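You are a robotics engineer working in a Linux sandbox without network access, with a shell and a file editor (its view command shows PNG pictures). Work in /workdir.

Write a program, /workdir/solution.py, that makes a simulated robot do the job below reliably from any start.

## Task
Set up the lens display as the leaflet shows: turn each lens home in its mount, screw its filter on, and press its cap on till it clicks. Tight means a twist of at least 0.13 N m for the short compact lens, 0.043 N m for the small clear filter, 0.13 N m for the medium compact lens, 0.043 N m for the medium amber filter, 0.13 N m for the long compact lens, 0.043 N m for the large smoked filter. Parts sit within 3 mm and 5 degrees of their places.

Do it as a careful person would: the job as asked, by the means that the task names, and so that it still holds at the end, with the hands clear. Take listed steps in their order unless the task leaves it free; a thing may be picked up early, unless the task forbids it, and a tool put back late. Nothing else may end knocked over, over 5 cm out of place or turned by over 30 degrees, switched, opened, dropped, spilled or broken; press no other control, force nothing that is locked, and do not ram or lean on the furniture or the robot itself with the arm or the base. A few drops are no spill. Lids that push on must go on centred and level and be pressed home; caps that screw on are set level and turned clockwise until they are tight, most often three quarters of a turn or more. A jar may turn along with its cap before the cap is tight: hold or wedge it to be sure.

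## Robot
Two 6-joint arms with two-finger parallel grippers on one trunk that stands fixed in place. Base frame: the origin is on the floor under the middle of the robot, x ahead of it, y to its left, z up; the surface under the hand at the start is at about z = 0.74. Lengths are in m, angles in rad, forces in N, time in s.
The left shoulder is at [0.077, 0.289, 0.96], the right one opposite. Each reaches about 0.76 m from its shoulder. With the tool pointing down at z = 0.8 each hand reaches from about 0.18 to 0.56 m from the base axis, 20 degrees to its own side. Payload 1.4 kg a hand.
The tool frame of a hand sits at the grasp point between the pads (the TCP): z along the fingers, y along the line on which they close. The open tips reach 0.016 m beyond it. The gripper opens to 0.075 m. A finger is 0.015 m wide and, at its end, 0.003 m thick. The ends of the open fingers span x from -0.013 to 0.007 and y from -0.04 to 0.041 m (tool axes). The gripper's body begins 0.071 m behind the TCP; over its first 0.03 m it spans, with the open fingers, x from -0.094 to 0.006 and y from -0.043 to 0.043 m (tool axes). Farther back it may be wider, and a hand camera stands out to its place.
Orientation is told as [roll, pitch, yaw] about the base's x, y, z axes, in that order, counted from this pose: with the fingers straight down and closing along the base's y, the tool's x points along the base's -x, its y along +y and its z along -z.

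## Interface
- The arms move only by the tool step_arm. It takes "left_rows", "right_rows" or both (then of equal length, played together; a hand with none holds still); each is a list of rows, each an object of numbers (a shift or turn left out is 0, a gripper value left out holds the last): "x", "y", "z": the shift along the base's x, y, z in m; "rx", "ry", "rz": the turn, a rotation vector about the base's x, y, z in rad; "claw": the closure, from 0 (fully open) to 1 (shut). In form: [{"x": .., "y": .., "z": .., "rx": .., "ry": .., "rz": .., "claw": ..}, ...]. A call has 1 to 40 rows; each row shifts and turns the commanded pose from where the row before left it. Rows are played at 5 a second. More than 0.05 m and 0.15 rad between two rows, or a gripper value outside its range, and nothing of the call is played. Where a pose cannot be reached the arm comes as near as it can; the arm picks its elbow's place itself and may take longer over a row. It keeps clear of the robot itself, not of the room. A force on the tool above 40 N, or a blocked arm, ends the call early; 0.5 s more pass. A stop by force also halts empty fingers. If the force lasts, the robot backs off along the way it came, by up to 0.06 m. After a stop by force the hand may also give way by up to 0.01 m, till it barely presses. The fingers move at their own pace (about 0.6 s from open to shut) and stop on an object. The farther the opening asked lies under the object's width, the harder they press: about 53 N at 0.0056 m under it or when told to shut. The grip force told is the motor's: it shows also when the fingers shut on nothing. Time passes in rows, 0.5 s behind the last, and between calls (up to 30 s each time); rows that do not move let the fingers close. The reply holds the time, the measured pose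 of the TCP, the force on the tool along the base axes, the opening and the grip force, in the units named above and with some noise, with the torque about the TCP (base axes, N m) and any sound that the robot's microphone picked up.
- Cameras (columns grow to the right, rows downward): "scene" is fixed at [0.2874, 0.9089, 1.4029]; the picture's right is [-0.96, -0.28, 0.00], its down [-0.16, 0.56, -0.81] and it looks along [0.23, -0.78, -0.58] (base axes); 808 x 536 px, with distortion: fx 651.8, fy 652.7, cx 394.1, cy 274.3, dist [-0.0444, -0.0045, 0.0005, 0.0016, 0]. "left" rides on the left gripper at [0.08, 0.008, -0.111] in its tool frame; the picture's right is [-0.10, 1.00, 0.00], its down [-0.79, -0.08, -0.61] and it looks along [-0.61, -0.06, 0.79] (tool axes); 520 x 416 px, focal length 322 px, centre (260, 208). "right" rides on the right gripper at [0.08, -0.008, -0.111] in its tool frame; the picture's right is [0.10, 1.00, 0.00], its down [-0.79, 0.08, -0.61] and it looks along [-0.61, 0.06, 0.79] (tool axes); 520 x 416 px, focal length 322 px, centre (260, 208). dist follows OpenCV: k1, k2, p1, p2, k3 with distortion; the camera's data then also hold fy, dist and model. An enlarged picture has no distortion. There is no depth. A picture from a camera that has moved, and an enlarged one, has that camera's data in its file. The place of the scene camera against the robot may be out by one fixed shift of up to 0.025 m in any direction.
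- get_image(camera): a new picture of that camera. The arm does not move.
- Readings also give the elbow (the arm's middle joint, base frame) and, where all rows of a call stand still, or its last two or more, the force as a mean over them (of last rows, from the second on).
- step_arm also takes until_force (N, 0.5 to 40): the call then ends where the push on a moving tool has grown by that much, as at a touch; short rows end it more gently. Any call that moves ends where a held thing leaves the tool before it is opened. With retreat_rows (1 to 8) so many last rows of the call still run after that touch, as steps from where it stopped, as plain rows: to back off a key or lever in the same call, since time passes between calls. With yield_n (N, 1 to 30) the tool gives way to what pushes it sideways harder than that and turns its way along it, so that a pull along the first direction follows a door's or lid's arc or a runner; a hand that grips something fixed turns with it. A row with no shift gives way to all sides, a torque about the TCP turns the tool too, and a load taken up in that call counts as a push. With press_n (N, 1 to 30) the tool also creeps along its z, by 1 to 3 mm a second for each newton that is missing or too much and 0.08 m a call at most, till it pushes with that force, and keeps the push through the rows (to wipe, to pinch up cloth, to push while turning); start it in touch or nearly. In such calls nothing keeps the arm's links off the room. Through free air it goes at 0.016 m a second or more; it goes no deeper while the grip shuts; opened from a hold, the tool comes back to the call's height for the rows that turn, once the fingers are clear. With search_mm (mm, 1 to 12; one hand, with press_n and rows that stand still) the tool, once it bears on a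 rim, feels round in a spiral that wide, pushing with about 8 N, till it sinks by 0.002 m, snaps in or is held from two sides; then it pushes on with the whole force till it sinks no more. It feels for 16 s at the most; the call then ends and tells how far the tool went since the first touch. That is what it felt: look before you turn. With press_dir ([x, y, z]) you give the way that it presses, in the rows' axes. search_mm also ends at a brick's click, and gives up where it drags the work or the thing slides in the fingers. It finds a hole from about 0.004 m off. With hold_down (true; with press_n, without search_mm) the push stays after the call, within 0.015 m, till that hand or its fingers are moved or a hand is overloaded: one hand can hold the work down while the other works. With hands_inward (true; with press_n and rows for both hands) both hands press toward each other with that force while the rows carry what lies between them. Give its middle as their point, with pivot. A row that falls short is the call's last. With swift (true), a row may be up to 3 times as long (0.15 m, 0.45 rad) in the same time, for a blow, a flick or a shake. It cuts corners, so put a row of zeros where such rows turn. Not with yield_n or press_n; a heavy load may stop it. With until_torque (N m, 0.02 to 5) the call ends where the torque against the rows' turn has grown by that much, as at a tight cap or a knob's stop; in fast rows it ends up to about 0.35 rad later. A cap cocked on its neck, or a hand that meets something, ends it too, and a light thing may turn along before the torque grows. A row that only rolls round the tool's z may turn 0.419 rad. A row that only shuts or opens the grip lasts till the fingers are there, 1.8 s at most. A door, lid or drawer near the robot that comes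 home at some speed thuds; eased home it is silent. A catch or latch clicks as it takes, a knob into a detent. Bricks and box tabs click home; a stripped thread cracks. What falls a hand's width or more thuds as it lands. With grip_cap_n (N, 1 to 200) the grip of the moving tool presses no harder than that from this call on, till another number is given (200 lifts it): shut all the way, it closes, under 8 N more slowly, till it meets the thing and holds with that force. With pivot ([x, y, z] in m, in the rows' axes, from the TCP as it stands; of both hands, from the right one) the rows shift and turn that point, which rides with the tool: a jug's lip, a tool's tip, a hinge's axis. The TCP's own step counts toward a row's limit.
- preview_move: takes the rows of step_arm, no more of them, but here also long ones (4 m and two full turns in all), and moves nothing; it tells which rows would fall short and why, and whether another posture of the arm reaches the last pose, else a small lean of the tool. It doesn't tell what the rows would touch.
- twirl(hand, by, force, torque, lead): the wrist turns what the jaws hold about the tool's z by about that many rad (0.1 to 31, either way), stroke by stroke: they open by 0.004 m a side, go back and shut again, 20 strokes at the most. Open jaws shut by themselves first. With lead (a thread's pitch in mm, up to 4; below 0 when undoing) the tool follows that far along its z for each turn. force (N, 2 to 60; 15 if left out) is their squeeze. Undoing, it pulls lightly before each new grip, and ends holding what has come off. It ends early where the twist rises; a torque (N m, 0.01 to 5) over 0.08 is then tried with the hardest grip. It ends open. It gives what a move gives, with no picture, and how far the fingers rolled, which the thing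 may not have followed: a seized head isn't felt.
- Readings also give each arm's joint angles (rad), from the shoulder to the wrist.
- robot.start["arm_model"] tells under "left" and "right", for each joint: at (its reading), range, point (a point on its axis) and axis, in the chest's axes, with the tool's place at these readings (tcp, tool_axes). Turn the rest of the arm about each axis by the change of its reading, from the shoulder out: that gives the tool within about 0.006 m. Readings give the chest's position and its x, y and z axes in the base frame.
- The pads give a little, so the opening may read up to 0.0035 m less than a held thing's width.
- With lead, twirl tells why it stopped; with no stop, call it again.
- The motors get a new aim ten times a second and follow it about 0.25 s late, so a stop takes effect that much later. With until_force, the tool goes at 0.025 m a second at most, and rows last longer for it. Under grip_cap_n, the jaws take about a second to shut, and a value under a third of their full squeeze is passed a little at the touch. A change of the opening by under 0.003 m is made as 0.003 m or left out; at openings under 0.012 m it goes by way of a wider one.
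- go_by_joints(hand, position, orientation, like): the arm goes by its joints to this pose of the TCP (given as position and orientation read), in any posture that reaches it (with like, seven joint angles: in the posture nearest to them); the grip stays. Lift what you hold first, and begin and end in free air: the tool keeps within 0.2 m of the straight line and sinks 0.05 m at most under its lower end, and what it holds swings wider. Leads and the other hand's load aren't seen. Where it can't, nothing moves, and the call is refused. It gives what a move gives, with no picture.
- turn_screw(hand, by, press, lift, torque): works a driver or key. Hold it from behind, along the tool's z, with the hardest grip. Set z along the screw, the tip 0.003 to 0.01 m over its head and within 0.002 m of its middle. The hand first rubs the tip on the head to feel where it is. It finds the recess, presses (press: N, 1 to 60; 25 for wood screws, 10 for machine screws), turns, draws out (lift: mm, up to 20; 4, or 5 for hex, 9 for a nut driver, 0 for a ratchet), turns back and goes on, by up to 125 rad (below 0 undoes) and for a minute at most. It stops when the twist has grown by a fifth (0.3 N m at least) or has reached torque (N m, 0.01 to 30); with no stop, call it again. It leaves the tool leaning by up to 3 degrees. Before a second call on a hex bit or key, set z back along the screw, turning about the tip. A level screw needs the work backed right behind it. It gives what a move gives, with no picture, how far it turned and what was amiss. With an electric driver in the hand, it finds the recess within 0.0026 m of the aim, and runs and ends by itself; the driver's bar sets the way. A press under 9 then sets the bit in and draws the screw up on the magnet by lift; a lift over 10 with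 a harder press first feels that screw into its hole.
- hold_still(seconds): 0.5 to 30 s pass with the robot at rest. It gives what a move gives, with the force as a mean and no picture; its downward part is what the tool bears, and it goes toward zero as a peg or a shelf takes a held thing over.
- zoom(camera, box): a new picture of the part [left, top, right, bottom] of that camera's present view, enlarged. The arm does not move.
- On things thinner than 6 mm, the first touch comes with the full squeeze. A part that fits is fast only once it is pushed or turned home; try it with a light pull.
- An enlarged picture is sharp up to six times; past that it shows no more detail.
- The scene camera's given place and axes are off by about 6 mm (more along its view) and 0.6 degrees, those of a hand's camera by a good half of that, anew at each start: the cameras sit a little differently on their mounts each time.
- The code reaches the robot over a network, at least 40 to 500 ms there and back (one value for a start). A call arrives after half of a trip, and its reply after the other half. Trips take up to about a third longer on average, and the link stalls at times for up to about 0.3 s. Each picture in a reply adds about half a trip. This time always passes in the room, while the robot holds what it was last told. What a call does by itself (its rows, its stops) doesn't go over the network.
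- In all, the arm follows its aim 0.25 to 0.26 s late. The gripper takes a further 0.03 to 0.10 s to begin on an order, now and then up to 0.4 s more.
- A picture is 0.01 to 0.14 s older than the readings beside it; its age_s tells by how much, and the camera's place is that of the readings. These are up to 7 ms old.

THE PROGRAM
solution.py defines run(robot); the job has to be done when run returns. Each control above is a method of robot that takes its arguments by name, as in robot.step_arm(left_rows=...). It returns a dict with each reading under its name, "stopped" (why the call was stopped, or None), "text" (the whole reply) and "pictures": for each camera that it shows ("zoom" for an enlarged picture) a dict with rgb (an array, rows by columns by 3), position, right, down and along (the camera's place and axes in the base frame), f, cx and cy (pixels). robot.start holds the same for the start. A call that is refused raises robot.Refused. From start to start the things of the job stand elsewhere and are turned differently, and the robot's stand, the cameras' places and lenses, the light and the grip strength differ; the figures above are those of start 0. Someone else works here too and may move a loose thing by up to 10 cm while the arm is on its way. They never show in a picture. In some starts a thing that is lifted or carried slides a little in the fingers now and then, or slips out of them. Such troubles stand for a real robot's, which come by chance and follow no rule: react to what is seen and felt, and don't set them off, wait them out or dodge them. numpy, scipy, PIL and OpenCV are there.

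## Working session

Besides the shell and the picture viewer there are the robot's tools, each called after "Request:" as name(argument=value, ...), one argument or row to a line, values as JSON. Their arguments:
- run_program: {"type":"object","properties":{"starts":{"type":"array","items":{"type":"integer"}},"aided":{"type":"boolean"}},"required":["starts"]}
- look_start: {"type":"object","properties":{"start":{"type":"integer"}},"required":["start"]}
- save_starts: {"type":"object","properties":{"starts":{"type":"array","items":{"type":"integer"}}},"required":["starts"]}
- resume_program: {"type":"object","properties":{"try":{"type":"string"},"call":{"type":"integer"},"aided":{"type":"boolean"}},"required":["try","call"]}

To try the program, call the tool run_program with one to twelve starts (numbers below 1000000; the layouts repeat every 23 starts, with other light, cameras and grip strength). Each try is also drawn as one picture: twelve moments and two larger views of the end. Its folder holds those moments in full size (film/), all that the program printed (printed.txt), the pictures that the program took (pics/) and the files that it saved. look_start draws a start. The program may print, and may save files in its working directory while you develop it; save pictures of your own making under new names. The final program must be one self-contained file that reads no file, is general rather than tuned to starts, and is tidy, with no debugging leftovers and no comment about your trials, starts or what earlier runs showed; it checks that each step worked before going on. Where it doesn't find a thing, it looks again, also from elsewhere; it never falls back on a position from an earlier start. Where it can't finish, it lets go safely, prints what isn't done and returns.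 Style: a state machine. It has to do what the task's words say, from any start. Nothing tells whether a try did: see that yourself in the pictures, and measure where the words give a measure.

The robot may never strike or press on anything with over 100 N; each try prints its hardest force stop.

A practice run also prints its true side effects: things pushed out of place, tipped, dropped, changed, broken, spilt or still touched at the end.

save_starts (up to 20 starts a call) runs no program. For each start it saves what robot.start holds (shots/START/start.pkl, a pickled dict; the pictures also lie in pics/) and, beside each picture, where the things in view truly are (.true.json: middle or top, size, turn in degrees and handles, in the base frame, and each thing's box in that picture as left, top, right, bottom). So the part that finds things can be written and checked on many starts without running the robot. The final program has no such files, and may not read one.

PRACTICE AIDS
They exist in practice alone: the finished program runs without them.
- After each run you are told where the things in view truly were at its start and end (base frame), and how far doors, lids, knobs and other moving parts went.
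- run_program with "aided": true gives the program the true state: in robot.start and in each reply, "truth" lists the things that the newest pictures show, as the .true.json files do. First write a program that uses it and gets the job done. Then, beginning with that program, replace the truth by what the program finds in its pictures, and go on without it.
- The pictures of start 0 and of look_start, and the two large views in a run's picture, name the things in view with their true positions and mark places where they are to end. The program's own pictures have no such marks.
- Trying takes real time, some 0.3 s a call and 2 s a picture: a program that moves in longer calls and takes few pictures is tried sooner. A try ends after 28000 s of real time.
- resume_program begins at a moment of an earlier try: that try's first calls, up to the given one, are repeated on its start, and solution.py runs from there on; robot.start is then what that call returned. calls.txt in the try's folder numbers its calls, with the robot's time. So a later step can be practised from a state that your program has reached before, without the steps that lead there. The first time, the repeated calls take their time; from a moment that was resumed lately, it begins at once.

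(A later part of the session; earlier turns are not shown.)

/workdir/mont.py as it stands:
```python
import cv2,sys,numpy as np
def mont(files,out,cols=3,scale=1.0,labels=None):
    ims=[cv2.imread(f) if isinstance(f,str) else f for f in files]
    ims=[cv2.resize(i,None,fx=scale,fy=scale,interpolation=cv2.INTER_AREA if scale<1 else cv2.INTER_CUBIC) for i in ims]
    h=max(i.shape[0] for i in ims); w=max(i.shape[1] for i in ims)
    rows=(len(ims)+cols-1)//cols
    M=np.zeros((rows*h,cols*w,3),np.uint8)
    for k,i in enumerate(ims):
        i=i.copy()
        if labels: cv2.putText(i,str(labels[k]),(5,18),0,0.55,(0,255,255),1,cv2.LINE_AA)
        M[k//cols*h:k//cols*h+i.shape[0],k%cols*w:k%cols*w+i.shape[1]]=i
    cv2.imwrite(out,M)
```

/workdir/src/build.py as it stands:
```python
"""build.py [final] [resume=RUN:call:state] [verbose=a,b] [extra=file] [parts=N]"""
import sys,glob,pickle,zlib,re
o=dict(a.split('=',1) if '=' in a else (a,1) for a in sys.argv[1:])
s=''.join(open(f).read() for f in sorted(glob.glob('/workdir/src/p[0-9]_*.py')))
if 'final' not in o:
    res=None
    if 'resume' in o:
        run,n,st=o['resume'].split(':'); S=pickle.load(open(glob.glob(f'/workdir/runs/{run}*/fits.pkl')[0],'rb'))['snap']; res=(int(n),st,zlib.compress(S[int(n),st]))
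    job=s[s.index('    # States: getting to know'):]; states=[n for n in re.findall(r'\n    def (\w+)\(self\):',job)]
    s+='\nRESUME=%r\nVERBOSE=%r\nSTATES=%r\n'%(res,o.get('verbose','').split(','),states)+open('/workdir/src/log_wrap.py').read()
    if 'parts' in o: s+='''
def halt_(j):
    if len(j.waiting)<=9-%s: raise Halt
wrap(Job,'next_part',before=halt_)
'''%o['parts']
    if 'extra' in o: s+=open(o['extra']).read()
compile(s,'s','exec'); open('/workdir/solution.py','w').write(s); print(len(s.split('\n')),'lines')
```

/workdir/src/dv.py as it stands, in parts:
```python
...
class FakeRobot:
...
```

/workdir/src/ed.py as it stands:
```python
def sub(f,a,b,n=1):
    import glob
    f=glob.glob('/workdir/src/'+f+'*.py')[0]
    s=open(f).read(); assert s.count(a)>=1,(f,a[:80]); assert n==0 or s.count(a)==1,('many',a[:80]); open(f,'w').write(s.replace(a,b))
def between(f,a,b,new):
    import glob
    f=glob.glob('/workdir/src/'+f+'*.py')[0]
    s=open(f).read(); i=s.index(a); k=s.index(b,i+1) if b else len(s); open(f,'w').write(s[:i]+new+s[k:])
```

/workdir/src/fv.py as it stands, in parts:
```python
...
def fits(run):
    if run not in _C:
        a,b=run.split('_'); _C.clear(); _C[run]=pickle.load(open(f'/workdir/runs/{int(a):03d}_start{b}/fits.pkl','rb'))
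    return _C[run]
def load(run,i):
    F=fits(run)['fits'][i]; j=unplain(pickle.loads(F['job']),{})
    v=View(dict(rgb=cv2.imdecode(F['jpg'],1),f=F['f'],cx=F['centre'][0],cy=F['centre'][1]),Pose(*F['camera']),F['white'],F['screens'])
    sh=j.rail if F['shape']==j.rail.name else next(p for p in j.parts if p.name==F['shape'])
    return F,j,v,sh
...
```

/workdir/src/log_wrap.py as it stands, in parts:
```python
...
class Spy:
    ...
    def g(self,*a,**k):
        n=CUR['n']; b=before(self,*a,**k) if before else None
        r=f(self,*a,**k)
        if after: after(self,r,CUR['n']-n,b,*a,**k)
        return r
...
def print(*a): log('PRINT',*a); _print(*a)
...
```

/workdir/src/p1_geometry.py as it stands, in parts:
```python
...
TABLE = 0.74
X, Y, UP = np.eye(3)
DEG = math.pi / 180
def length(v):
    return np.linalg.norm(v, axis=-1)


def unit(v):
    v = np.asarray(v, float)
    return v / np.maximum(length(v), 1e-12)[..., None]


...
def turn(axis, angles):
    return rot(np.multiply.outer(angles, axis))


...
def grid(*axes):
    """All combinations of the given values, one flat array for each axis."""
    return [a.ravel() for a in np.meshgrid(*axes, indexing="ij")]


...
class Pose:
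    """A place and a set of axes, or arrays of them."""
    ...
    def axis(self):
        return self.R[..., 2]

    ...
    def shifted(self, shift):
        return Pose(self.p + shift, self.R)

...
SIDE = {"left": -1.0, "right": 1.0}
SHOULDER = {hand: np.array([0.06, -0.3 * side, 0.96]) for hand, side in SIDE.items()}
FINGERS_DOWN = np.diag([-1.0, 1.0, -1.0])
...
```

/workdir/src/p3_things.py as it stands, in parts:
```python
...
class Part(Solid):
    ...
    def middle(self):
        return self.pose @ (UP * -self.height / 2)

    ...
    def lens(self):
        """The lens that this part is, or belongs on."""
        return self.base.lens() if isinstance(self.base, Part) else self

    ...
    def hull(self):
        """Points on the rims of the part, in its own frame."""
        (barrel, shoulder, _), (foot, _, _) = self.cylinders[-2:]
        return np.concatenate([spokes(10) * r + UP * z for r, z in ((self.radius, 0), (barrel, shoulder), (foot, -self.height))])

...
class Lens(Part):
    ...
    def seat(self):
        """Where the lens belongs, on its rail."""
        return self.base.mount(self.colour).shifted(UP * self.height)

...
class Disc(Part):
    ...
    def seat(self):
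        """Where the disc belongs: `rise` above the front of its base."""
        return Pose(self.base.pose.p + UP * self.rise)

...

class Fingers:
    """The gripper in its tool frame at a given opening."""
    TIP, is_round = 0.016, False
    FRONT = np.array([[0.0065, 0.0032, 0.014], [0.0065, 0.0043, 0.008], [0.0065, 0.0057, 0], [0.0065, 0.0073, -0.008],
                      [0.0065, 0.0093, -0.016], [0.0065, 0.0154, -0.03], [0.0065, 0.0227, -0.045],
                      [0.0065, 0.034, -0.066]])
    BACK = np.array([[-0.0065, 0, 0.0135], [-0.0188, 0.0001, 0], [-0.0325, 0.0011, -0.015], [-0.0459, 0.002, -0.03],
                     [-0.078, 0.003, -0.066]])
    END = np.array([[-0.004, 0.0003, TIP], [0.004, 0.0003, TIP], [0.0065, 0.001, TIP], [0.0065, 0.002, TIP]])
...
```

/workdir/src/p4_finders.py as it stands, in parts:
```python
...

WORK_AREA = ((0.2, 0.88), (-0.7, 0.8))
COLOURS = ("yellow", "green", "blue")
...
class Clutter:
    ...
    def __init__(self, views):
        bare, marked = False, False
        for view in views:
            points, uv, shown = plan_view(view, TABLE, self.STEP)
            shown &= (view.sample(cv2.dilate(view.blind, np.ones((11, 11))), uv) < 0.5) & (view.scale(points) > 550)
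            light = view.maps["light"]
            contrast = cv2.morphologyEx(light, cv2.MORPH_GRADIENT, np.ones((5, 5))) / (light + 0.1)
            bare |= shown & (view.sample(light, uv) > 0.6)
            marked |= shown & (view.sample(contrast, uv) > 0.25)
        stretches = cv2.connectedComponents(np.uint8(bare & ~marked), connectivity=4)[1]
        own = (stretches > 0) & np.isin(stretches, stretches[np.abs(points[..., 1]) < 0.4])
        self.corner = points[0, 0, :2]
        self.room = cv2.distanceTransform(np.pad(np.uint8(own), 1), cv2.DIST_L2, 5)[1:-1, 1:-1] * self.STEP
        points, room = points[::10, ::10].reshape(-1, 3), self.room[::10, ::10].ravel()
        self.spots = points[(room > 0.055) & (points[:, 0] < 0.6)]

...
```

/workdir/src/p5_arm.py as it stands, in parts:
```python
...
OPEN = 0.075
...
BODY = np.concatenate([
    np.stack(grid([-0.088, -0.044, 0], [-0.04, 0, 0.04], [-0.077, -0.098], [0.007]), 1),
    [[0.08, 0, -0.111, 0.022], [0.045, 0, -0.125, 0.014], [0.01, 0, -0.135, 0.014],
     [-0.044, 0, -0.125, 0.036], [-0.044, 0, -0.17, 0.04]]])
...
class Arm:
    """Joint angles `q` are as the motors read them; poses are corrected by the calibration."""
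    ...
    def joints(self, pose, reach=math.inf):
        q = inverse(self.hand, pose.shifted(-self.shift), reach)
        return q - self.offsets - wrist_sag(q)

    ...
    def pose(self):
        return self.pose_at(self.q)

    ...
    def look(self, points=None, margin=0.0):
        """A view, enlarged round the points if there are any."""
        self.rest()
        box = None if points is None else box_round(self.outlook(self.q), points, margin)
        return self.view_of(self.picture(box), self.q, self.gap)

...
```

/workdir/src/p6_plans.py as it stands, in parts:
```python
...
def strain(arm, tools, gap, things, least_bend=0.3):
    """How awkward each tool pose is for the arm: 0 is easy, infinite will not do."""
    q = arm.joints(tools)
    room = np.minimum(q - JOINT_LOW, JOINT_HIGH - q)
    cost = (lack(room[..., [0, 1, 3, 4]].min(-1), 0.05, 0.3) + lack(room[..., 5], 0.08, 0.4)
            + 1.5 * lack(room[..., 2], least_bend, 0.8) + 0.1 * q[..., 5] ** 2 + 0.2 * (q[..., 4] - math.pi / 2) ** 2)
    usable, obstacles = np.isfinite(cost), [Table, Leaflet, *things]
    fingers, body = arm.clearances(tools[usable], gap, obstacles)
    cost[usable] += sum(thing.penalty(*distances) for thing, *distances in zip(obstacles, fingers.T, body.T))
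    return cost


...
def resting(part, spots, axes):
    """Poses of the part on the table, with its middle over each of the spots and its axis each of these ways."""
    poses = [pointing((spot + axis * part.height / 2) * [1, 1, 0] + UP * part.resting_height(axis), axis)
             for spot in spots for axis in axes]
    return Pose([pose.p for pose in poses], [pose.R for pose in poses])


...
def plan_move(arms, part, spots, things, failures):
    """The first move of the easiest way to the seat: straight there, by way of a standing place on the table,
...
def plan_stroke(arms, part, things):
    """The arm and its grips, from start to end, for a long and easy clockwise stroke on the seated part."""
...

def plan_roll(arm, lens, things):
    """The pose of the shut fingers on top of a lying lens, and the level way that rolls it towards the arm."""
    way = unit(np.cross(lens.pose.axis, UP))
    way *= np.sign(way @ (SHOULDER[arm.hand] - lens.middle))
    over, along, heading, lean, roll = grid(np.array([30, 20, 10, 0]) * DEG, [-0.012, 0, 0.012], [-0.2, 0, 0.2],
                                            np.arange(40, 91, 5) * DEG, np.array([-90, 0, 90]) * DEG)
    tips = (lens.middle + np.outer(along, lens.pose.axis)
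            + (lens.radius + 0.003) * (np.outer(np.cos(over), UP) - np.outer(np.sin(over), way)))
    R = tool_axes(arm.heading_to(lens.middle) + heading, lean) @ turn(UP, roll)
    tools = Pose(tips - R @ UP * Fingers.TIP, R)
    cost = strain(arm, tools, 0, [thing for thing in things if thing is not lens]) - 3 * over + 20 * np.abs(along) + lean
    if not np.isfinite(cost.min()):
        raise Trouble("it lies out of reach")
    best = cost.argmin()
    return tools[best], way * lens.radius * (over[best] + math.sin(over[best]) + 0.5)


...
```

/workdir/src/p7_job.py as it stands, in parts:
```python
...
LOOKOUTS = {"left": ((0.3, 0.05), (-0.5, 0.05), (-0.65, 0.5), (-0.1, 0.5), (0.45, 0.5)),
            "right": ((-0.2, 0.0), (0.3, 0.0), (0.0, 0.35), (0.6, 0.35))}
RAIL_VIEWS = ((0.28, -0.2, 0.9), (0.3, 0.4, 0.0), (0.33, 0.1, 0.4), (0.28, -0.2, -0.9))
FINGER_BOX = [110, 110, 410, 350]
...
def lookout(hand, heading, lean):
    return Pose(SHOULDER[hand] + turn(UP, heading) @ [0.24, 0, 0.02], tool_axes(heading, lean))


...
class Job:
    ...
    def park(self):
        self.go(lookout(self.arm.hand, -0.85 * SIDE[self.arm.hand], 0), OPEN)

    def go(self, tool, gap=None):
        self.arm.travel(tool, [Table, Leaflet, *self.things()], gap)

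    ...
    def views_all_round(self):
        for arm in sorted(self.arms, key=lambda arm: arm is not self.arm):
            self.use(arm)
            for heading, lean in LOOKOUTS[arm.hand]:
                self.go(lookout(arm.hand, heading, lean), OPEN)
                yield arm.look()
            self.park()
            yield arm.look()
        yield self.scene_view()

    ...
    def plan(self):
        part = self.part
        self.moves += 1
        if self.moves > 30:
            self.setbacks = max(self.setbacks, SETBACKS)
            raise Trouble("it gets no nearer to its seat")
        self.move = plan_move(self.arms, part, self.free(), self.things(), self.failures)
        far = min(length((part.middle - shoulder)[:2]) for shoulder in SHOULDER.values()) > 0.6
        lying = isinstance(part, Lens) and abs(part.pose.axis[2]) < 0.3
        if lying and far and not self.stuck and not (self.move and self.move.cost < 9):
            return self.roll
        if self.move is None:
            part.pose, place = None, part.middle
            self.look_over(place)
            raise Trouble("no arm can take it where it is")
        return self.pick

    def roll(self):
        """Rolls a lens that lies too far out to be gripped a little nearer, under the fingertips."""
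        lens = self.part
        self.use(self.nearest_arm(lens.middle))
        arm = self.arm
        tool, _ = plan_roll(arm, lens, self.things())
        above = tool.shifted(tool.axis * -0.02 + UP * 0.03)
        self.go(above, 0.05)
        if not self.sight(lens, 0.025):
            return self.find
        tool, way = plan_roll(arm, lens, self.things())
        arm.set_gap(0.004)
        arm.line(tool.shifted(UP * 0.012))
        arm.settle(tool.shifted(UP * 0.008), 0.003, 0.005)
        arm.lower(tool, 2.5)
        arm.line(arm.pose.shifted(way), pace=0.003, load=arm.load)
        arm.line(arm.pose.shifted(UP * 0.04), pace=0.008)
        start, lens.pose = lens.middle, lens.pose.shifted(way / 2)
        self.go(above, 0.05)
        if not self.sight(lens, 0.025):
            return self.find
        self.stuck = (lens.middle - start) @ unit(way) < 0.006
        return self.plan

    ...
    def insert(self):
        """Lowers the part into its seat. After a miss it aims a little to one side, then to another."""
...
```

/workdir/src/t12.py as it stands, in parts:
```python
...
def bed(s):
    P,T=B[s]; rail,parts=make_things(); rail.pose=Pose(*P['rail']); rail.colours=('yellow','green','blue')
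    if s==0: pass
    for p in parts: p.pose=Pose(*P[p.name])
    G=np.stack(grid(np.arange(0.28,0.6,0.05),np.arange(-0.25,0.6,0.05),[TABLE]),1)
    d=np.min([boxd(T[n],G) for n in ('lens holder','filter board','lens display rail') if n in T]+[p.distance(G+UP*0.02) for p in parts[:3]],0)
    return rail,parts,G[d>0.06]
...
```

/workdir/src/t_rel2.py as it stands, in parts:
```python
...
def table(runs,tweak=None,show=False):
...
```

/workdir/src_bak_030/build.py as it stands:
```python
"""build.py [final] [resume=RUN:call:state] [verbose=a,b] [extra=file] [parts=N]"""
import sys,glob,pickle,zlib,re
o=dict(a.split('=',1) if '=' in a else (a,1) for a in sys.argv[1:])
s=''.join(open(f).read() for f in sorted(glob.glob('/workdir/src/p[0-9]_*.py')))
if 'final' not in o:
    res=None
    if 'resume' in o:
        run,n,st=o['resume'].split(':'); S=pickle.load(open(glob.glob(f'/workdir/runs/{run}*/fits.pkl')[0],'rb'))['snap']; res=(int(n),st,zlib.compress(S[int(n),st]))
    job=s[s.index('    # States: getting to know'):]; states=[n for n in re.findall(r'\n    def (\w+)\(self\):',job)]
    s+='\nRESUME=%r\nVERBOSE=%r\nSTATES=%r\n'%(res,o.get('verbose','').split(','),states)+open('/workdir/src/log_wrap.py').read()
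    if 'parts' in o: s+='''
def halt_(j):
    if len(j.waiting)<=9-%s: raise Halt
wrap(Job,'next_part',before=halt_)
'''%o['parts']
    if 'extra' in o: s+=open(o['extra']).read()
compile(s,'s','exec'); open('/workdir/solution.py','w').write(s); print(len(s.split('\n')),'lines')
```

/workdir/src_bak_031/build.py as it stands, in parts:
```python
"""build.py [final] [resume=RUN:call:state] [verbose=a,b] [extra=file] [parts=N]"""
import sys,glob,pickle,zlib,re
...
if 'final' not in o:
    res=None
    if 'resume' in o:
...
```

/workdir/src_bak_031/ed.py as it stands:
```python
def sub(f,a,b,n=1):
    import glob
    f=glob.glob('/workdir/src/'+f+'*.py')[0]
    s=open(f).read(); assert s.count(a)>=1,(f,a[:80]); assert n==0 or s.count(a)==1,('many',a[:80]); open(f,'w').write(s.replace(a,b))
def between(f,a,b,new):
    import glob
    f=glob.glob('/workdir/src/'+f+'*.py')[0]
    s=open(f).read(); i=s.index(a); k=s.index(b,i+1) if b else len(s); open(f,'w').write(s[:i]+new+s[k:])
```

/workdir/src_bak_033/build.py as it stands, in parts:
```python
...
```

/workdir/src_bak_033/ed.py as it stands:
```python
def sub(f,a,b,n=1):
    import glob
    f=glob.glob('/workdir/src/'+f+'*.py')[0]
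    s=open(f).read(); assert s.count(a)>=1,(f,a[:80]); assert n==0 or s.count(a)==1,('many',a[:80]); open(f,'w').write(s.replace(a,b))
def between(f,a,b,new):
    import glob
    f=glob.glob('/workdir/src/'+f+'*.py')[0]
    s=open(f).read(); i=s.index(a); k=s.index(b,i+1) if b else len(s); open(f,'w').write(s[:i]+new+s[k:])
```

```bash
cd /workdir/src; python - <<'E'
from ed import *
sub('p4','WORK_AREA = ((0.2, 0.88), (-0.7, 0.8))','WORK_AREA = ((0.16, 0.88), (-0.7, 0.95))')
sub('p4','(room > 0.055) & (points[:, 0] < 0.6)]','(room > 0.055) & (points[:, 0] > 0.26) & (points[:, 0] < 0.59)]')
sub('p3','''class Fingers:''','''class Stand(Solid):
    """The plate that carries the arms. It overhangs the near edge of the table."""

    @staticmethod
    def distance(points):
        beyond = np.abs(points - [0.05, 0, 0.868]) - [0.13, 0.455, 0.027]
        return length(np.maximum(beyond, 0)) + np.minimum(beyond.max(-1), 0)


ROOM = (Table, Leaflet, Stand)


class Fingers:''')
sub('p6','[Table, Leaflet, *things]','[*ROOM, *things]')
sub('p7','[Table, Leaflet, *self.things()]','[*ROOM, *self.things()]')
sub('p7','''            for heading, lean in LOOKOUTS[arm.hand]:
                self.go(lookout(arm.hand, heading, lean), OPEN)
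                yield arm.look()
            self.park()
            yield arm.look()
''','''            for lean, headings in ((-0.2, SWEEPS[arm.hand]), (0.4, SWEEPS[arm.hand][::-1])):
                for heading in headings:
                    self.go(lookout(arm.hand, heading, lean), OPEN)
                    yield arm.look()
''')
sub('p7','RAIL_VIEWS = (','SWEEPS = {"left": np.linspace(-0.7, 1.15, 6), "right": np.linspace(0.75, -0.7, 5)}\nRAIL_VIEWS = (')
between('p6','def plan_roll(','    tips = (','''def far_out(part):
    return min(length((part.middle - shoulder)[:2]) for shoulder in SHOULDER.values()) > 0.6


def plan_roll(arm, lens, things):
    """The pose of the shut fingers on top of a lying lens, and the level way that rolls it: towards the arm if it
    lies far out, else away from what it lies against."""
    things = [thing for thing in things if thing is not lens]

    def gain(way):
        if far_out(lens):
            return way @ (SHOULDER[arm.hand] - lens.middle)
        points = lens.pose @ lens.hull() + way * 0.02
        return min(thing.distance(points).min() for thing in (Stand, *things) if not isinstance(thing, Clutter))

    way = max(np.outer([1, -1], unit(np.cross(lens.pose.axis, UP))), key=gain)
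    over, along, heading, lean, roll = grid(np.array([30, 20, 10, 0]) * DEG, [-0.012, 0, 0.012], [-0.2, 0, 0.2],
                                            np.arange(0, 91, 5) * DEG, np.array([-90, 0, 90]) * DEG)
''')
sub('p6','cost = strain(arm, tools, 0, [thing for thing in things if thing is not lens]) - 3','cost = strain(arm, tools, 0, things) - 3')
between('p7','        far = min(length(','        if self.move is None:','''        lying = isinstance(part, Lens) and abs(part.pose.axis[2]) < 0.3
        if lying and not self.stuck and (self.move is None or far_out(part) and self.move.cost > 9):
            return self.roll
''')
sub('p7','"""Rolls a lens that lies too far out to be gripped a little nearer, under the fingertips."""','"""Rolls a lens that can\'t be gripped where it lies a little way, under the fingertips."""')
E
cat t12.py | head -50; grep -n "SNAP\|plan long" ../runs/035_start53/log.txt | sed -n 1,3p | cut -c1-100
```

```text
from dv import *
B=pickle.load(open('bed.pkl','rb')); st=pickle.load(open('../shots/0/start.pkl','rb'))
def boxd(t,P):
    R=turn(UP,t['yaw']*DEG); b=np.abs((P-t['centre'])@R)[:,:2]-np.array(t['size'][:2])/2; return length(np.maximum(b,0))
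def bed(s):
    P,T=B[s]; rail,parts=make_things(); rail.pose=Pose(*P['rail']); rail.colours=('yellow','green','blue')
    if s==0: pass
    for p in parts: p.pose=Pose(*P[p.name])
    G=np.stack(grid(np.arange(0.28,0.6,0.05),np.arange(-0.25,0.6,0.05),[TABLE]),1)
    d=np.min([boxd(T[n],G) for n in ('lens holder','filter board','lens display rail') if n in T]+[p.distance(G+UP*0.02) for p in parts[:3]],0)
    return rail,parts,G[d>0.06]
if __name__=='__main__':
  arms=[Arm(FakeRobot(st),h) for h in SIDE]
  for s in range(23):
    rail,parts,spots=bed(s); out=[]; t0=time.time()
    for p in parts:
        o=''
        for k in range(12):
            m=plan_move(arms,p,spots,[rail]+parts,[])
            if m is None or (m.cost>9 and not upright(p.pose) and length((p.middle-SHOULDER['left'])[:2])>0.6):
                try: t,w=plan_roll(arms[0],p,[rail]+parts)
                except Trouble: o+='NONE'; break
                p.pose=p.pose.shifted(w/2); o+='~%d'%round(math.acos(-t.axis[2])/DEG); continue
            o+='%s%d(%.1f)'%(m.arm.hand[0],round(math.acos(-m.grip.axis[2])/DEG*np.sign(1e-6-m.grip.R[2,0])),m.cost)
            if m.place is None: break
            p.pose=m.place
        p.pose=p.seat(); p.seated=True
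        if isinstance(p,Filter) and 0:
            a,g=plan_stroke(arms,p,[rail]+parts); o+='|%s%d:%d'%(a.hand[0],round(math.acos(-g.axis[0,2])/DEG),5*len(g.p)-5)
        out.append(o)
    print(s,' '.join(out[:3]),'%d %.0fs'%(len(spots),time.time()-t0))
143: 333  495.9 == plan long lens left [588.5 216.1 766.5] true [581.0 214.0 769.0] tilt 90 yaw -166
157: 356  539.9 == plan long lens left [549.4 195.3 766.5] true [541.0 196.0 769.0] tilt 90 yaw 179.
164: 367  553.0 == plan long lens left [547.5 197.2 768.3] true [541.0 196.0 769.0] tilt 90 yaw 179.
```

```bash
cd /workdir/src; cat > t40.py <<'E'
from t12 import *
import fv
arms=[Arm(FakeRobot(st),h) for h in SIDE]
def solve(p,spots,things,arms=arms):
    o=''
    for k in range(14):
        m=plan_move(arms,p,spots,things,[]); lying=isinstance(p,Lens) and abs(p.pose.axis[2])<0.3
        if lying and (m is None or far_out(p) and m.cost>9) and 'S' not in o[-1:]:
            a=min(arms,key=lambda a:length(p.middle-SHOULDER[a.hand]))
            try: t,w=plan_roll(a,p,things)
            except Trouble: return o+'NOROLL'
            new=p.pose.shifted(w/2)
            if min(t.distance(new@p.hull()).min() for t in things if t is not p and isinstance(t,Solid))<-0.002: o+='S'; continue
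            p.pose=new; o+='~'; continue
        if m is None: return o+'NONE'
        o+=m.arm.hand[0]
        if m.place is None: return o
        p.pose=m.place
    return o+'LOOP'
if __name__=='__main__':
  for s in range(23):
    rail,parts,spots=bed(s); out=[]
    for p in parts:
        o=solve(p,spots,[rail]+parts); p.pose=p.seat(); p.seated=True
        try: a,g=plan_stroke(arms,p,[rail]+parts); o+='|%s%d'%(a.hand[0],5*len(g.p)-5)
        except Trouble: o+='|NOSTROKE'
        out.append(o)
    print(s,' '.join(out))
E
time python t40.py
```

```text
0 l|r80 l|l180 ~~~~ll|l180 r|l165 r|l180 r|l180 r|l160 r|l180 l|l180
1 l|r80 lll|l90 lll|l180 r|r80 r|l90 r|l140 r|r80 r|l90 r|l140
2 l|l180 l|l180 lll|l180 r|l180 l|l180 r|l180 l|l200 r|l180 l|l180
3 r|l180 lll|l180 lll|l180 r|l180 r|l180 r|l180 r|l180 r|l180 r|l180
4 l|r80 ll|l180 lll|l180 r|l170 r|l180 r|l180 r|l160 r|l180 r|l180
5 l|r85 l|l180 ~lll|l180 r|l180 l|l180 l|l180 r|l165 r|l180 l|l180
6 l|l180 l|l180 ll|l90 r|l180 l|l180 l|l100 r|l180 rl|l180 l|l90
7 l|l180 l|l180 lll|l180 rl|l180 r|l180 r|l180 rl|l180 r|l180 r|l180
8 ll|l90 l|l140 ll|l180 r|l70 r|l130 r|l180 r|l70 r|l130 r|l180
9 l|l180 l|l180 ll|l90 r|l180 l|l170 rl|l80 r|l180 r|l140 l|l80
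10 l|l80 l|l180 ll|l180 r|l90 l|l170 r|l180 l|l60 r|l170 l|l180
11 l|l180 l|l180 lll|l180 r|l180 l|l180 l|l180 l|l180 r|l180 l|l180
12 l|l80 l|l140 lll|l180 r|l90 l|l130 r|l180 l|l90 r|l130 r|l180
13 l|l180 ll|l180 ll|l140 rl|l180 l|l190 r|l130 rl|l180 r|l180 r|l120
14 l|l180 ll|l110 lll|l65 r|l180 r|l100 rl|l80 r|l180 r|l100 l|l80
15 l|l180 l|l180 lll|l100 rl|l180 l|l180 r|l110 rl|l180 r|l180 r|l100
16 l|l180 l|l180 ll|l90 r|l180 r|l180 r|l80 r|l180 r|l180 l|l90
17 l|l180 l|l180 lll|l80 r|l180 r|l140 r|l90 r|l180 r|l140 r|l90
18 l|l180 l|l110 ~~~lll|l70 r|l180 r|l110 r|l80 r|l180 r|l110 l|l80
19 l|l180 l|l180 lll|l160 r|l180 r|l180 r|l180 r|l180 r|l180 r|l180
20 l|r170 l|l180 ll|l180 r|r130 r|l180 r|l180 r|r130 r|l180 r|l180
21 l|l85 l|l180 ~~~~ll|l180 r|l160 l|l180 l|l180 r|l160 r|l180 l|l180
22 l|l180 l|l180 ll|l180 r|l180 l|l180 r|l180 l|l180 r|l180 r|l180
real	3m53.834s
user	3m37.139s
sys	0m5.982s
```

```bash
cd /workdir/src; cat > t41.py <<'E'
from dv import *
for f in sorted(glob.glob('/workdir/runs/03[34]_*/fits.pkl')):
    D=pickle.load(open(f,'rb')); best=(9,)
    for t in D['trace']:
        if t['pos'] is None: continue
        T=Pose(t['pos'],turn(UP,t['ori'][2])@turn(Y,t['ori'][1])@turn(X,t['ori'][0])@FINGERS_DOWN)
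        d=Stand.distance(T@BODY[:,:3])-BODY[:,3]
        if d.min()<best[0]: best=(round(d.min(),3),t['n'],t['part'],t['hand'],(T@BODY[d.argmin(),:3]).round(3),d.argmin(),t['F'])
    if best[0]<0.03: print(f.split('/')[-2],*best)
E
python t41.py; python - <<'E'
import os; os.chdir('/workdir/src')
import sys; sys.path.insert(0,'.')
from t40 import *
for s in (0,4,5):
    rail,parts,spots=bed(s)
    for p in parts[:4:3]:
        p.pose=p.seat(); p.seated=True
        for room in ((Table,Leaflet,Stand),(Table,Leaflet)):
            strain.__globals__['ROOM']=room
            a,g=plan_stroke(arms,p,[rail]+parts); q=a.joints(Pose(p.pose.p)@g)
            print(s,p.name,p.pose.p.round(3),len(room),a.hand,5*len(g.p)-5,'lean %.0f'%(math.acos(min(1,-g.axis[0,2]))/DEG),'min elbow %.0f'%(q[:,2].min()/DEG))
E
```

```text
033_start12 0.006 415 clear filter right [ 0.208 -0.216  0.872] 18 [0.3, 0.4, 1.8]
033_start13 -0.003 215 medium lens left [0.199 0.226 0.883] 18 [-0.2, 0.0, 0.8]
033_start19 0.008 281 long lens left [ 0.228 -0.125  0.902] 22 [-0.2, 1.6, 0.9]
033_start21 0.005 130 short lens left [0.207 0.135 0.897] 18 [1.7, 1.9, 1.5]
033_start3 0.024 136 short lens left [0.226 0.174 0.896] 18 [0.1, -0.2, 0.1]
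033_start4 -0.022 135 short lens left [0.18  0.099 0.895] 18 [0.6, 0.0, 0.5]
033_start7 -0.024 278 long lens left [ 0.196 -0.056  0.896] 22 [-0.4, 0.8, 0.7]
034_start12 0.005 409 clear filter right [ 0.207 -0.215  0.873] 18 [-0.1, -0.9, 0.7]
034_start23 0.008 134 short lens left [0.209 0.095 0.901] 18 [0.2, 0.0, 0.0]
034_start28 -0.013 132 short lens left [0.189 0.158 0.897] 18 [1.5, 0.1, 0.1]
0 short lens [0.289 0.082 0.798] 3 right 80 lean 0 min elbow 61
0 short lens [0.289 0.082 0.798] 2 left 180 lean 0 min elbow 110
0 clear filter [0.289 0.082 0.806] 3 left 165 lean 0 min elbow 108
0 clear filter [0.289 0.082 0.806] 2 left 180 lean 0 min elbow 108
4 short lens [0.265 0.078 0.798] 3 right 80 lean 25 min elbow 85
4 short lens [0.265 0.078 0.798] 2 left 180 lean 0 min elbow 114
4 clear filter [0.265 0.078 0.806] 3 left 170 lean 0 min elbow 112
4 clear filter [0.265 0.078 0.806] 2 left 180 lean 0 min elbow 112
5 short lens [0.266 0.129 0.798] 3 right 85 lean 25 min elbow 65
5 short lens [0.266 0.129 0.798] 2 left 160 lean 0 min elbow 123
5 clear filter [0.266 0.129 0.806] 3 left 180 lean 0 min elbow 121
5 clear filter [0.266 0.129 0.806] 2 left 170 lean 0 min elbow 121
```

```bash
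cd /workdir/src; cat > t42.py <<'E'
from t40 import *
rng=np.random.default_rng(1); n=0
while n<70:
    s=rng.integers(23); rail,parts,spots=bed(s); k=rng.integers(3); p=parts[k]
    for b in parts[:k]: b.pose=b.seat(); b.seated=True
    a=rng.uniform(0,6.28); ax=np.array([math.cos(a),math.sin(a),0]); c=np.array([rng.uniform(0.2,0.7),rng.uniform(-0.1,0.7),TABLE])
    p.pose=resting(p,[c],[ax])[0]; things=[t for t in [rail]+parts if t is not p]
    clear=lambda:min(t.distance(p.pose@np.concatenate([p.hull(),p.hull()*[1,1,0.5]])).min() for t in things)
    if clear()<0: continue
    w=unit(np.cross(ax,UP))
    for i in range(rng.integers(80)):
        if clear()<0.003 or p.middle[0]<0.2 or p.middle[0]>0.72: break
        p.pose=p.pose.shifted(w*0.003)
    n+=1; m=p.middle.round(2); cl=clear()
    print(s,p.name,m,round(a/DEG),'clear %.3f'%cl,solve(p,spots,[rail]+parts),flush=True)
E
nohup python t42.py > /tmp/t42.txt 2>&1 &
python build.py resume=035_start53:356:plan parts=3; grep -n "== find long" ../runs/035_start59/log.txt | head -3 | cut -c1-60;  grep -n "== find short" ../runs/035_start60/log.txt | head -3 | cut -c1-60
```

```text
2232 lines
154: 349  636.3 == find long lens left [376.4 486.3 769.7] t
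168: 372  675.0 == find long lens left [382.2 566.2 847.9] t
185: 432  750.4 == find long lens right nowhere true [244.0 
15:  80   93.7 == find short lens left [464.7 405.1 754.9] t
33: 109  148.8 == find short lens left [455.1 39.2 778.0] tr
50: 169  213.9 == find short lens right nowhere true [235.0 
```

Request:
resume_program(
  try="035_start53",
  call=356,
  aided=true,
)

```text
start 53: the program ran to its end; ended at 760 s after 142 calls; force stops 0; side effects: none; picture: runs/036_start53/film.png
truly, at the start (base frame, m): lens display rail middle [0.431, 0.135, 0.752], turned -110.0 degrees; short compact lens middle [0.68, 0.307, 0.76], turned 99.0 degrees; small clear filter middle [0.499, -0.307, 0.759], turned -103.0 degrees; small pinch cap middle [0.551, -0.208, 0.759], turned -98.0 degrees; medium compact lens middle [0.36, 0.336, 0.767], turned 109.0 degrees; medium amber filter middle [0.453, -0.154, 0.759], turned -83.0 degrees; medium pinch cap middle [0.574, -0.285, 0.759], turned -84.0 degrees; long compact lens middle [0.595, 0.218, 0.769], turned 103.0 degrees; large smoked filter middle [0.476, -0.23, 0.759], turned -63.0 degrees; large pinch cap middle [0.528, -0.132, 0.759], turned -70.0 degrees; lens holder middle [0.535, 0.42, 0.747], turned -122.0 degrees; filter board middle [0.513, -0.219, 0.747], turned -73.0 degrees
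truly, at the end (base frame, m): lens display rail middle [0.431, 0.135, 0.752], turned -110.0 degrees; short compact lens middle [0.471, 0.218, 0.778], turned -14.0 degrees; small clear filter middle [0.499, -0.307, 0.759], turned -103.0 degrees; small pinch cap middle [0.551, -0.208, 0.759], turned -98.0 degrees; medium compact lens middle [0.44, 0.132, 0.785], turned -64.0 degrees; medium amber filter middle [0.453, -0.154, 0.759], turned -83.0 degrees; medium pinch cap middle [0.574, -0.285, 0.759], turned -84.0 degrees; long compact lens middle [0.408, 0.045, 0.797], turned 93.0 degrees; large smoked filter middle [0.476, -0.23, 0.759], turned -63.0 degrees; large pinch cap middle [0.528, -0.132, 0.759], turned -70.0 degrees; filter board middle [0.513, -0.219, 0.747], turned -73.0 degrees; lens holder middle [0.535, 0.42, 0.747], turned -122.0 degrees; leaflet middle [0.826, 0.113, 0.873], turned -90.0 degrees
```

```bash
cd /workdir/src; grep "== plan\|== tight" ../runs/036_start53/log.txt | cut -c1-120; python build.py resume=035_start60:109:find parts=1; cat /tmp/t42.txt | wc -l
```

```text
 356    0.0 == plan long lens left [549.4 195.3 766.5] 
 374  567.2 == plan long lens left [558.3 194.4 771.2] true [547.0 195.0 769.0] tilt 90 yaw 179.0
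 402  616.9 == plan long lens left [440.2 539.1 768.1] true [432.0 534.0 769.0] tilt 90 yaw 46.0
 427  663.5 == plan long lens left [361.0 619.2 775.4] true [356.0 615.0 779.0] tilt 0 yaw -125.0
 469  717.2 == tighten long lens left [413.3 43.8 798.6] true [408.0 45.0 797.0] tilt 0 yaw 155.0
2232 lines
70
```

Request:
resume_program(
  try="035_start60",
  call=109,
  aided=true,
)

```text
start 60: the program ran to its end; ended at 421 s after 220 calls; force stops 0; side effects: none; picture: runs/037_start60/film.png
truly, at the start (base frame, m): lens display rail middle [0.54, 0.056, 0.752], turned 15.0 degrees; short compact lens middle [0.458, 0.399, 0.76], turned 44.0 degrees; small clear filter middle [0.529, -0.363, 0.759], turned -77.0 degrees; small pinch cap middle [0.532, -0.251, 0.759], turned -72.0 degrees; medium compact lens middle [0.767, 0.374, 0.767], turned -167.0 degrees; medium amber filter middle [0.42, -0.246, 0.759], turned -57.0 degrees; medium pinch cap middle [0.586, -0.31, 0.759], turned -58.0 degrees; long compact lens middle [0.652, 0.249, 0.769], turned -147.0 degrees; large smoked filter middle [0.475, -0.304, 0.759], turned -37.0 degrees; large pinch cap middle [0.477, -0.193, 0.759], turned -44.0 degrees; lens holder middle [0.585, 0.37, 0.747], turned -122.0 degrees; filter board middle [0.503, -0.278, 0.747], turned -47.0 degrees
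truly, at the end (base frame, m): lens display rail middle [0.54, 0.056, 0.752], turned 15.0 degrees; short compact lens middle [0.449, 0.042, 0.778], turned -154.0 degrees; small clear filter middle [0.529, -0.363, 0.759], turned -77.0 degrees; small pinch cap middle [0.532, -0.251, 0.759], turned -72.0 degrees; medium compact lens middle [0.767, 0.374, 0.767], turned -167.0 degrees; medium pinch cap middle [0.586, -0.31, 0.759], turned -58.0 degrees; long compact lens middle [0.652, 0.249, 0.769], turned -147.0 degrees; large smoked filter middle [0.475, -0.304, 0.759], turned -37.0 degrees; filter board middle [0.503, -0.278, 0.747], turned -47.0 degrees; lens holder middle [0.585, 0.37, 0.747], turned -122.0 degrees; leaflet middle [0.856, -0.026, 0.873], turned -95.0 degrees
short lens: the hand does not get to its place
```

```bash
cd /workdir/src; grep "==\|settle\|move \|PRINT" ../runs/037_start60/log.txt | cut -c1-130 | head -24; awk '{print $NF}' /tmp/t42.txt | sort | uniq -c | sort -rn | tr '\n' ';'; grep "NO\|LOOP" /tmp/t42.txt
```

```text
 109    0.0 == find short lens left [455.1 39.2 778.0] 
 149  190.1 == plan short lens left [231.0 842.6 772.6] true [235.0 835.0 765.0] tilt 90 yaw -71.0
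 149  190.1    move left lean 100 cost 8.3 [374.1 605.9 765.0][ 0.7 -0.7  0. ] spots 81
 149  190.1 == pick short lens left [231.0 842.6 772.6] true [235.0 835.0 765.0] tilt 90 yaw -71.0
 155  207.3     settle [0.3 0.8 4.0] -> [-0.2 1.0 4.3] rot 0.7 calls 1
 190  234.9 PRINT short lens: the hand does not get to its place
 190  234.9 == recover short lens left [233.2 840.1 773.3] true [235.0 835.0 765.0] tilt 90 yaw -71.0
 193  237.9 == find short lens left [233.2 840.1 773.3] true [235.0 835.0 765.0] tilt 90 yaw -71.0
 197  243.1 == plan short lens left [231.3 842.7 772.1] true [235.0 835.0 765.0] tilt 90 yaw -71.0
 197  243.1    move left lean 110 cost 8.4 [374.1 605.9 765.0][ 0.7 -0.7  0. ] spots 81
 197  243.1 == pick short lens left [231.3 842.7 772.1] true [235.0 835.0 765.0] tilt 90 yaw -71.0
 203  260.1     settle [-1.6 1.2 2.0] -> [-2.7 1.6 2.5] rot 0.5 calls 1
 211  266.7     settle [-0.5 0.8 5.0] -> [-0.3 -0.2 1.4] rot 0.3 calls 5
 213  270.2 == carry short lens left [233.2 839.3 773.3] true [234.0 831.0 803.0] tilt 91 yaw -71.0
 219  277.1 == set_down short lens left [355.9 626.4 823.0] true [357.0 620.0 813.0] tilt 89 yaw -135.0
 226  286.0 == plan short lens left [360.6 621.3 774.2] true [369.0 599.0 765.0] tilt 90 yaw -135.0
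 226  286.0    move left lean 40 cost 4.3 [400.0 540.0 780.0][0. 0. 1.] spots 74
 226  286.0 == pick short lens left [360.6 621.3 774.2] true [369.0 599.0 765.0] tilt 90 yaw -135.0
 230  299.6 == plan short lens left [371.3 602.7 767.0] true [369.0 599.0 765.0] tilt 90 yaw -135.0
 230  299.6    move left lean 50 cost 5.7 [440.0 540.0 780.0][0. 0. 1.] spots 72
 230  299.6 == pick short lens left [371.3 602.7 767.0] true [369.0 599.0 765.0] tilt 90 yaw -135.0
 236  310.7     settle [-0.1 -1.9 -3.2] -> [-0.1 -2.8 -3.2] rot 0.6 calls 1
 241  315.2     settle [3.8 -2.6 4.4] -> [0.7 -0.2 -0.2] rot 0.4 calls 2
 243  319.0 == carry short lens left [369.1 604.2 767.3] true [367.0 599.0 808.0] tilt 90 yaw -135.0
     32 ll;     22 lll;      3 ~~lll;      2 rl;      2 lr;      1 ~~~~lll;      1 ~~~rll;      1 ~~llll;      1 ~~ll;      1 ~ll;      1 rrr;      1 rlr;      1 llr;      1 NOROLL;18 short lens [0.2  0.22 0.76] 264 clear 0.122 NOROLL
```

```bash
cd /workdir/src; ls -la; wc -l p*_*.py; cat build.py
```

```text
total 560
drwxr-xr-x  2 agent agent  4096 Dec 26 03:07 .
drwxr-xr-x 13 agent agent  4096 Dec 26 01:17 ..
-rw-r--r--  1 agent agent 85284 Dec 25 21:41 bed.pkl
-rw-r--r--  1 agent agent  1643 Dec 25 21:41 bed0.py
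-rw-r--r--  1 agent agent  1015 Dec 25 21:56 build.py
-rw-r--r--  1 agent agent  3566 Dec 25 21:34 dims2.py
-rw-r--r--  1 agent agent  1140 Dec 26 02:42 drop_disc.py
-rw-r--r--  1 agent agent  1140 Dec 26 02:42 drop_lens.py
-rw-r--r--  1 agent agent  1125 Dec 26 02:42 drop_test.py
-rw-r--r--  1 agent agent   653 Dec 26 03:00 drops.py
-rw-r--r--  1 agent agent  4189 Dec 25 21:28 dv.py
-rw-r--r--  1 agent agent   407 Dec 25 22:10 ed.py
-rw-r--r--  1 agent agent  1672 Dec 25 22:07 fv.py
-rw-r--r--  1 agent agent   565 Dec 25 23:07 lg.py
-rw-r--r--  1 agent agent  9064 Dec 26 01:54 log_wrap.py
-rw-r--r--  1 agent agent  3029 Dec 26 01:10 mock.py
-rw-r--r--  1 agent agent  6717 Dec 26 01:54 p1_geometry.py
-rw-r--r--  1 agent agent 11953 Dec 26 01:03 p2_vision.py
-rw-r--r--  1 agent agent 13084 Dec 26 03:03 p3_things.py
-rw-r--r--  1 agent agent  9651 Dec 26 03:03 p4_finders.py
-rw-r--r--  1 agent agent 14891 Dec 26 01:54 p5_arm.py
-rw-r--r--  1 agent agent 10247 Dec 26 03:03 p6_plans.py
-rw-r--r--  1 agent agent 32674 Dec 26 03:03 p7_job.py
-rw-r--r--  1 agent agent 42776 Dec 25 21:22 s.pkl
-rw-r--r--  1 agent agent  1517 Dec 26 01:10 sm.py
-rw-r--r--  1 agent agent  1187 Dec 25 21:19 t1.py
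-rw-r--r--  1 agent agent  1273 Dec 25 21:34 t10.py
-rw-r--r--  1 agent agent   652 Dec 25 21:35 t11.py
-rw-r--r--  1 agent agent  1730 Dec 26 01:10 t12.py
-rw-r--r--  1 agent agent   783 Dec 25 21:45 t13.py
-rw-r--r--  1 agent agent   663 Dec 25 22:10 t14.py
-rw-r--r--  1 agent agent   845 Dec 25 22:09 t15.py
-rw-r--r--  1 agent agent  1021 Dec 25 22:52 t16.py
-rw-r--r--  1 agent agent   547 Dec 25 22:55 t17.py
-rw-r--r--  1 agent agent   672 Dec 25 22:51 t18.py
-rw-r--r--  1 agent agent  1373 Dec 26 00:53 t19.py
-rw-r--r--  1 agent agent   701 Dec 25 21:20 t2.py
-rw-r--r--  1 agent agent  1143 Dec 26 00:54 t20.py
-rw-r--r--  1 agent agent  1323 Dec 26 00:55 t21.py
-rw-r--r--  1 agent agent   763 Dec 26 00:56 t22.py
-rw-r--r--  1 agent agent   976 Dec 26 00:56 t23.py
-rw-r--r--  1 agent agent   685 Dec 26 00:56 t24.py
-rw-r--r--  1 agent agent   715 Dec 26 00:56 t25.py
-rw-r--r--  1 agent agent   575 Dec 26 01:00 t26.py
-rw-r--r--  1 agent agent   693 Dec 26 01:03 t27.py
-rw-r--r--  1 agent agent  1930 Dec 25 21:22 t3.py
-rw-r--r--  1 agent agent  1741 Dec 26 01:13 t30.py
-rw-r--r--  1 agent agent   530 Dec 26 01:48 t31.py
-rw-r--r--  1 agent agent   391 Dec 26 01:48 t32.py
-rw-r--r--  1 agent agent   662 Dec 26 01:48 t33.py
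-rw-r--r--  1 agent agent  1197 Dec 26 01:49 t34.py
-rw-r--r--  1 agent agent   869 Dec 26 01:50 t35.py
-rw-r--r--  1 agent agent  1163 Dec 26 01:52 t36.py
-rw-r--r--  1 agent agent  1420 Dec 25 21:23 t3b.py
-rw-r--r--  1 agent agent   747 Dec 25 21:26 t3c.py
-rw-r--r--  1 agent agent   819 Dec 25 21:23 t4.py
-rw-r--r--  1 agent agent  1179 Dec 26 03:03 t40.py
-rw-r--r--  1 agent agent   515 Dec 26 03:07 t41.py
-rw-r--r--  1 agent agent   856 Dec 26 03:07 t42.py
-rw-r--r--  1 agent agent  1311 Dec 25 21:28 t5.py
-rw-r--r--  1 agent agent   646 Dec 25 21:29 t6.py
-rw-r--r--  1 agent agent  1095 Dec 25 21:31 t7.py
-rw-r--r--  1 agent agent   498 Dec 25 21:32 t8.py
-rw-r--r--  1 agent agent   477 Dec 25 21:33 t9.py
-rw-r--r--  1 agent agent   543 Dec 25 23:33 t_a.py
-rw-r--r--  1 agent agent  1115 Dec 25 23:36 t_band.py
-rw-r--r--  1 agent agent  1829 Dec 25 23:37 t_band2.py
-rw-r--r--  1 agent agent   995 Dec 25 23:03 t_bias.py
-rw-r--r--  1 agent agent  1753 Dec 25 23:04 t_dim.py
-rw-r--r--  1 agent agent  1654 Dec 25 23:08 t_dim2.py
-rw-r--r--  1 agent agent  3430 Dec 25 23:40 t_disc.py
-rw-r--r--  1 agent agent   630 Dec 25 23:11 t_face.py
-rw-r--r--  1 agent agent  1414 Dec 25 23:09 t_held.py
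-rw-r--r--  1 agent agent  1130 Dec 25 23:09 t_held2.py
-rw-r--r--  1 agent agent   262 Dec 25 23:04 t_mount.py
-rw-r--r--  1 agent agent   435 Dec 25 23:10 t_q.py
-rw-r--r--  1 agent agent  1478 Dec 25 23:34 t_rel.py
-rw-r--r--  1 agent agent  1829 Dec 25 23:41 t_rel2.py
-rw-r--r--  1 agent agent   895 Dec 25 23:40 t_rise.py
-rw-r--r--  1 agent agent   410 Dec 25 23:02 t_seat.py
-rw-r--r--  1 agent agent   452 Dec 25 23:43 t_sh.py
-rw-r--r--  1 agent agent  1649 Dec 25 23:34 t_sub.py
-rw-r--r--  1 agent agent   316 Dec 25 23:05 t_v.py
-rw-r--r--  1 agent agent   239 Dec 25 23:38 t_v2.py
-rw-r--r--  1 agent agent   303 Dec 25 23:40 t_v3.py
-rw-r--r--  1 agent agent   508 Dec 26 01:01 tr.py
-rw-r--r--  1 agent agent  1688 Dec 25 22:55 x_fric.py
  172 p1_geometry.py
  234 p2_vision.py
  295 p3_things.py
  186 p4_finders.py
  297 p5_arm.py
  201 p6_plans.py
  705 p7_job.py
 2090 total
"""build.py [final] [resume=RUN:call:state] [verbose=a,b] [extra=file] [parts=N]"""
import sys,glob,pickle,zlib,re
o=dict(a.split('=',1) if '=' in a else (a,1) for a in sys.argv[1:])
s=''.join(open(f).read() for f in sorted(glob.glob('/workdir/src/p[0-9]_*.py')))
if 'final' not in o:
    res=None
    if 'resume' in o:
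        run,n,st=o['resume'].split(':'); S=pickle.load(open(glob.glob(f'/workdir/runs/{run}*/fits.pkl')[0],'rb'))['snap']; res=(int(n),st,zlib.compress(S[int(n),st]))
    job=s[s.index('    # States: getting to know'):]; states=[n for n in re.findall(r'\n    def (\w+)\(self\):',job)]
    s+='\nRESUME=%r\nVERBOSE=%r\nSTATES=%r\n'%(res,o.get('verbose','').split(','),states)+open('/workdir/src/log_wrap.py').read()
    if 'parts' in o: s+='''
def halt_(j):
    if len(j.waiting)<=9-%s: raise Halt
wrap(Job,'next_part',before=halt_)
'''%o['parts']
    if 'extra' in o: s+=open(o['extra']).read()
compile(s,'s','exec'); open('/workdir/solution.py','w').write(s); print(len(s.split('\n')),'lines')
```

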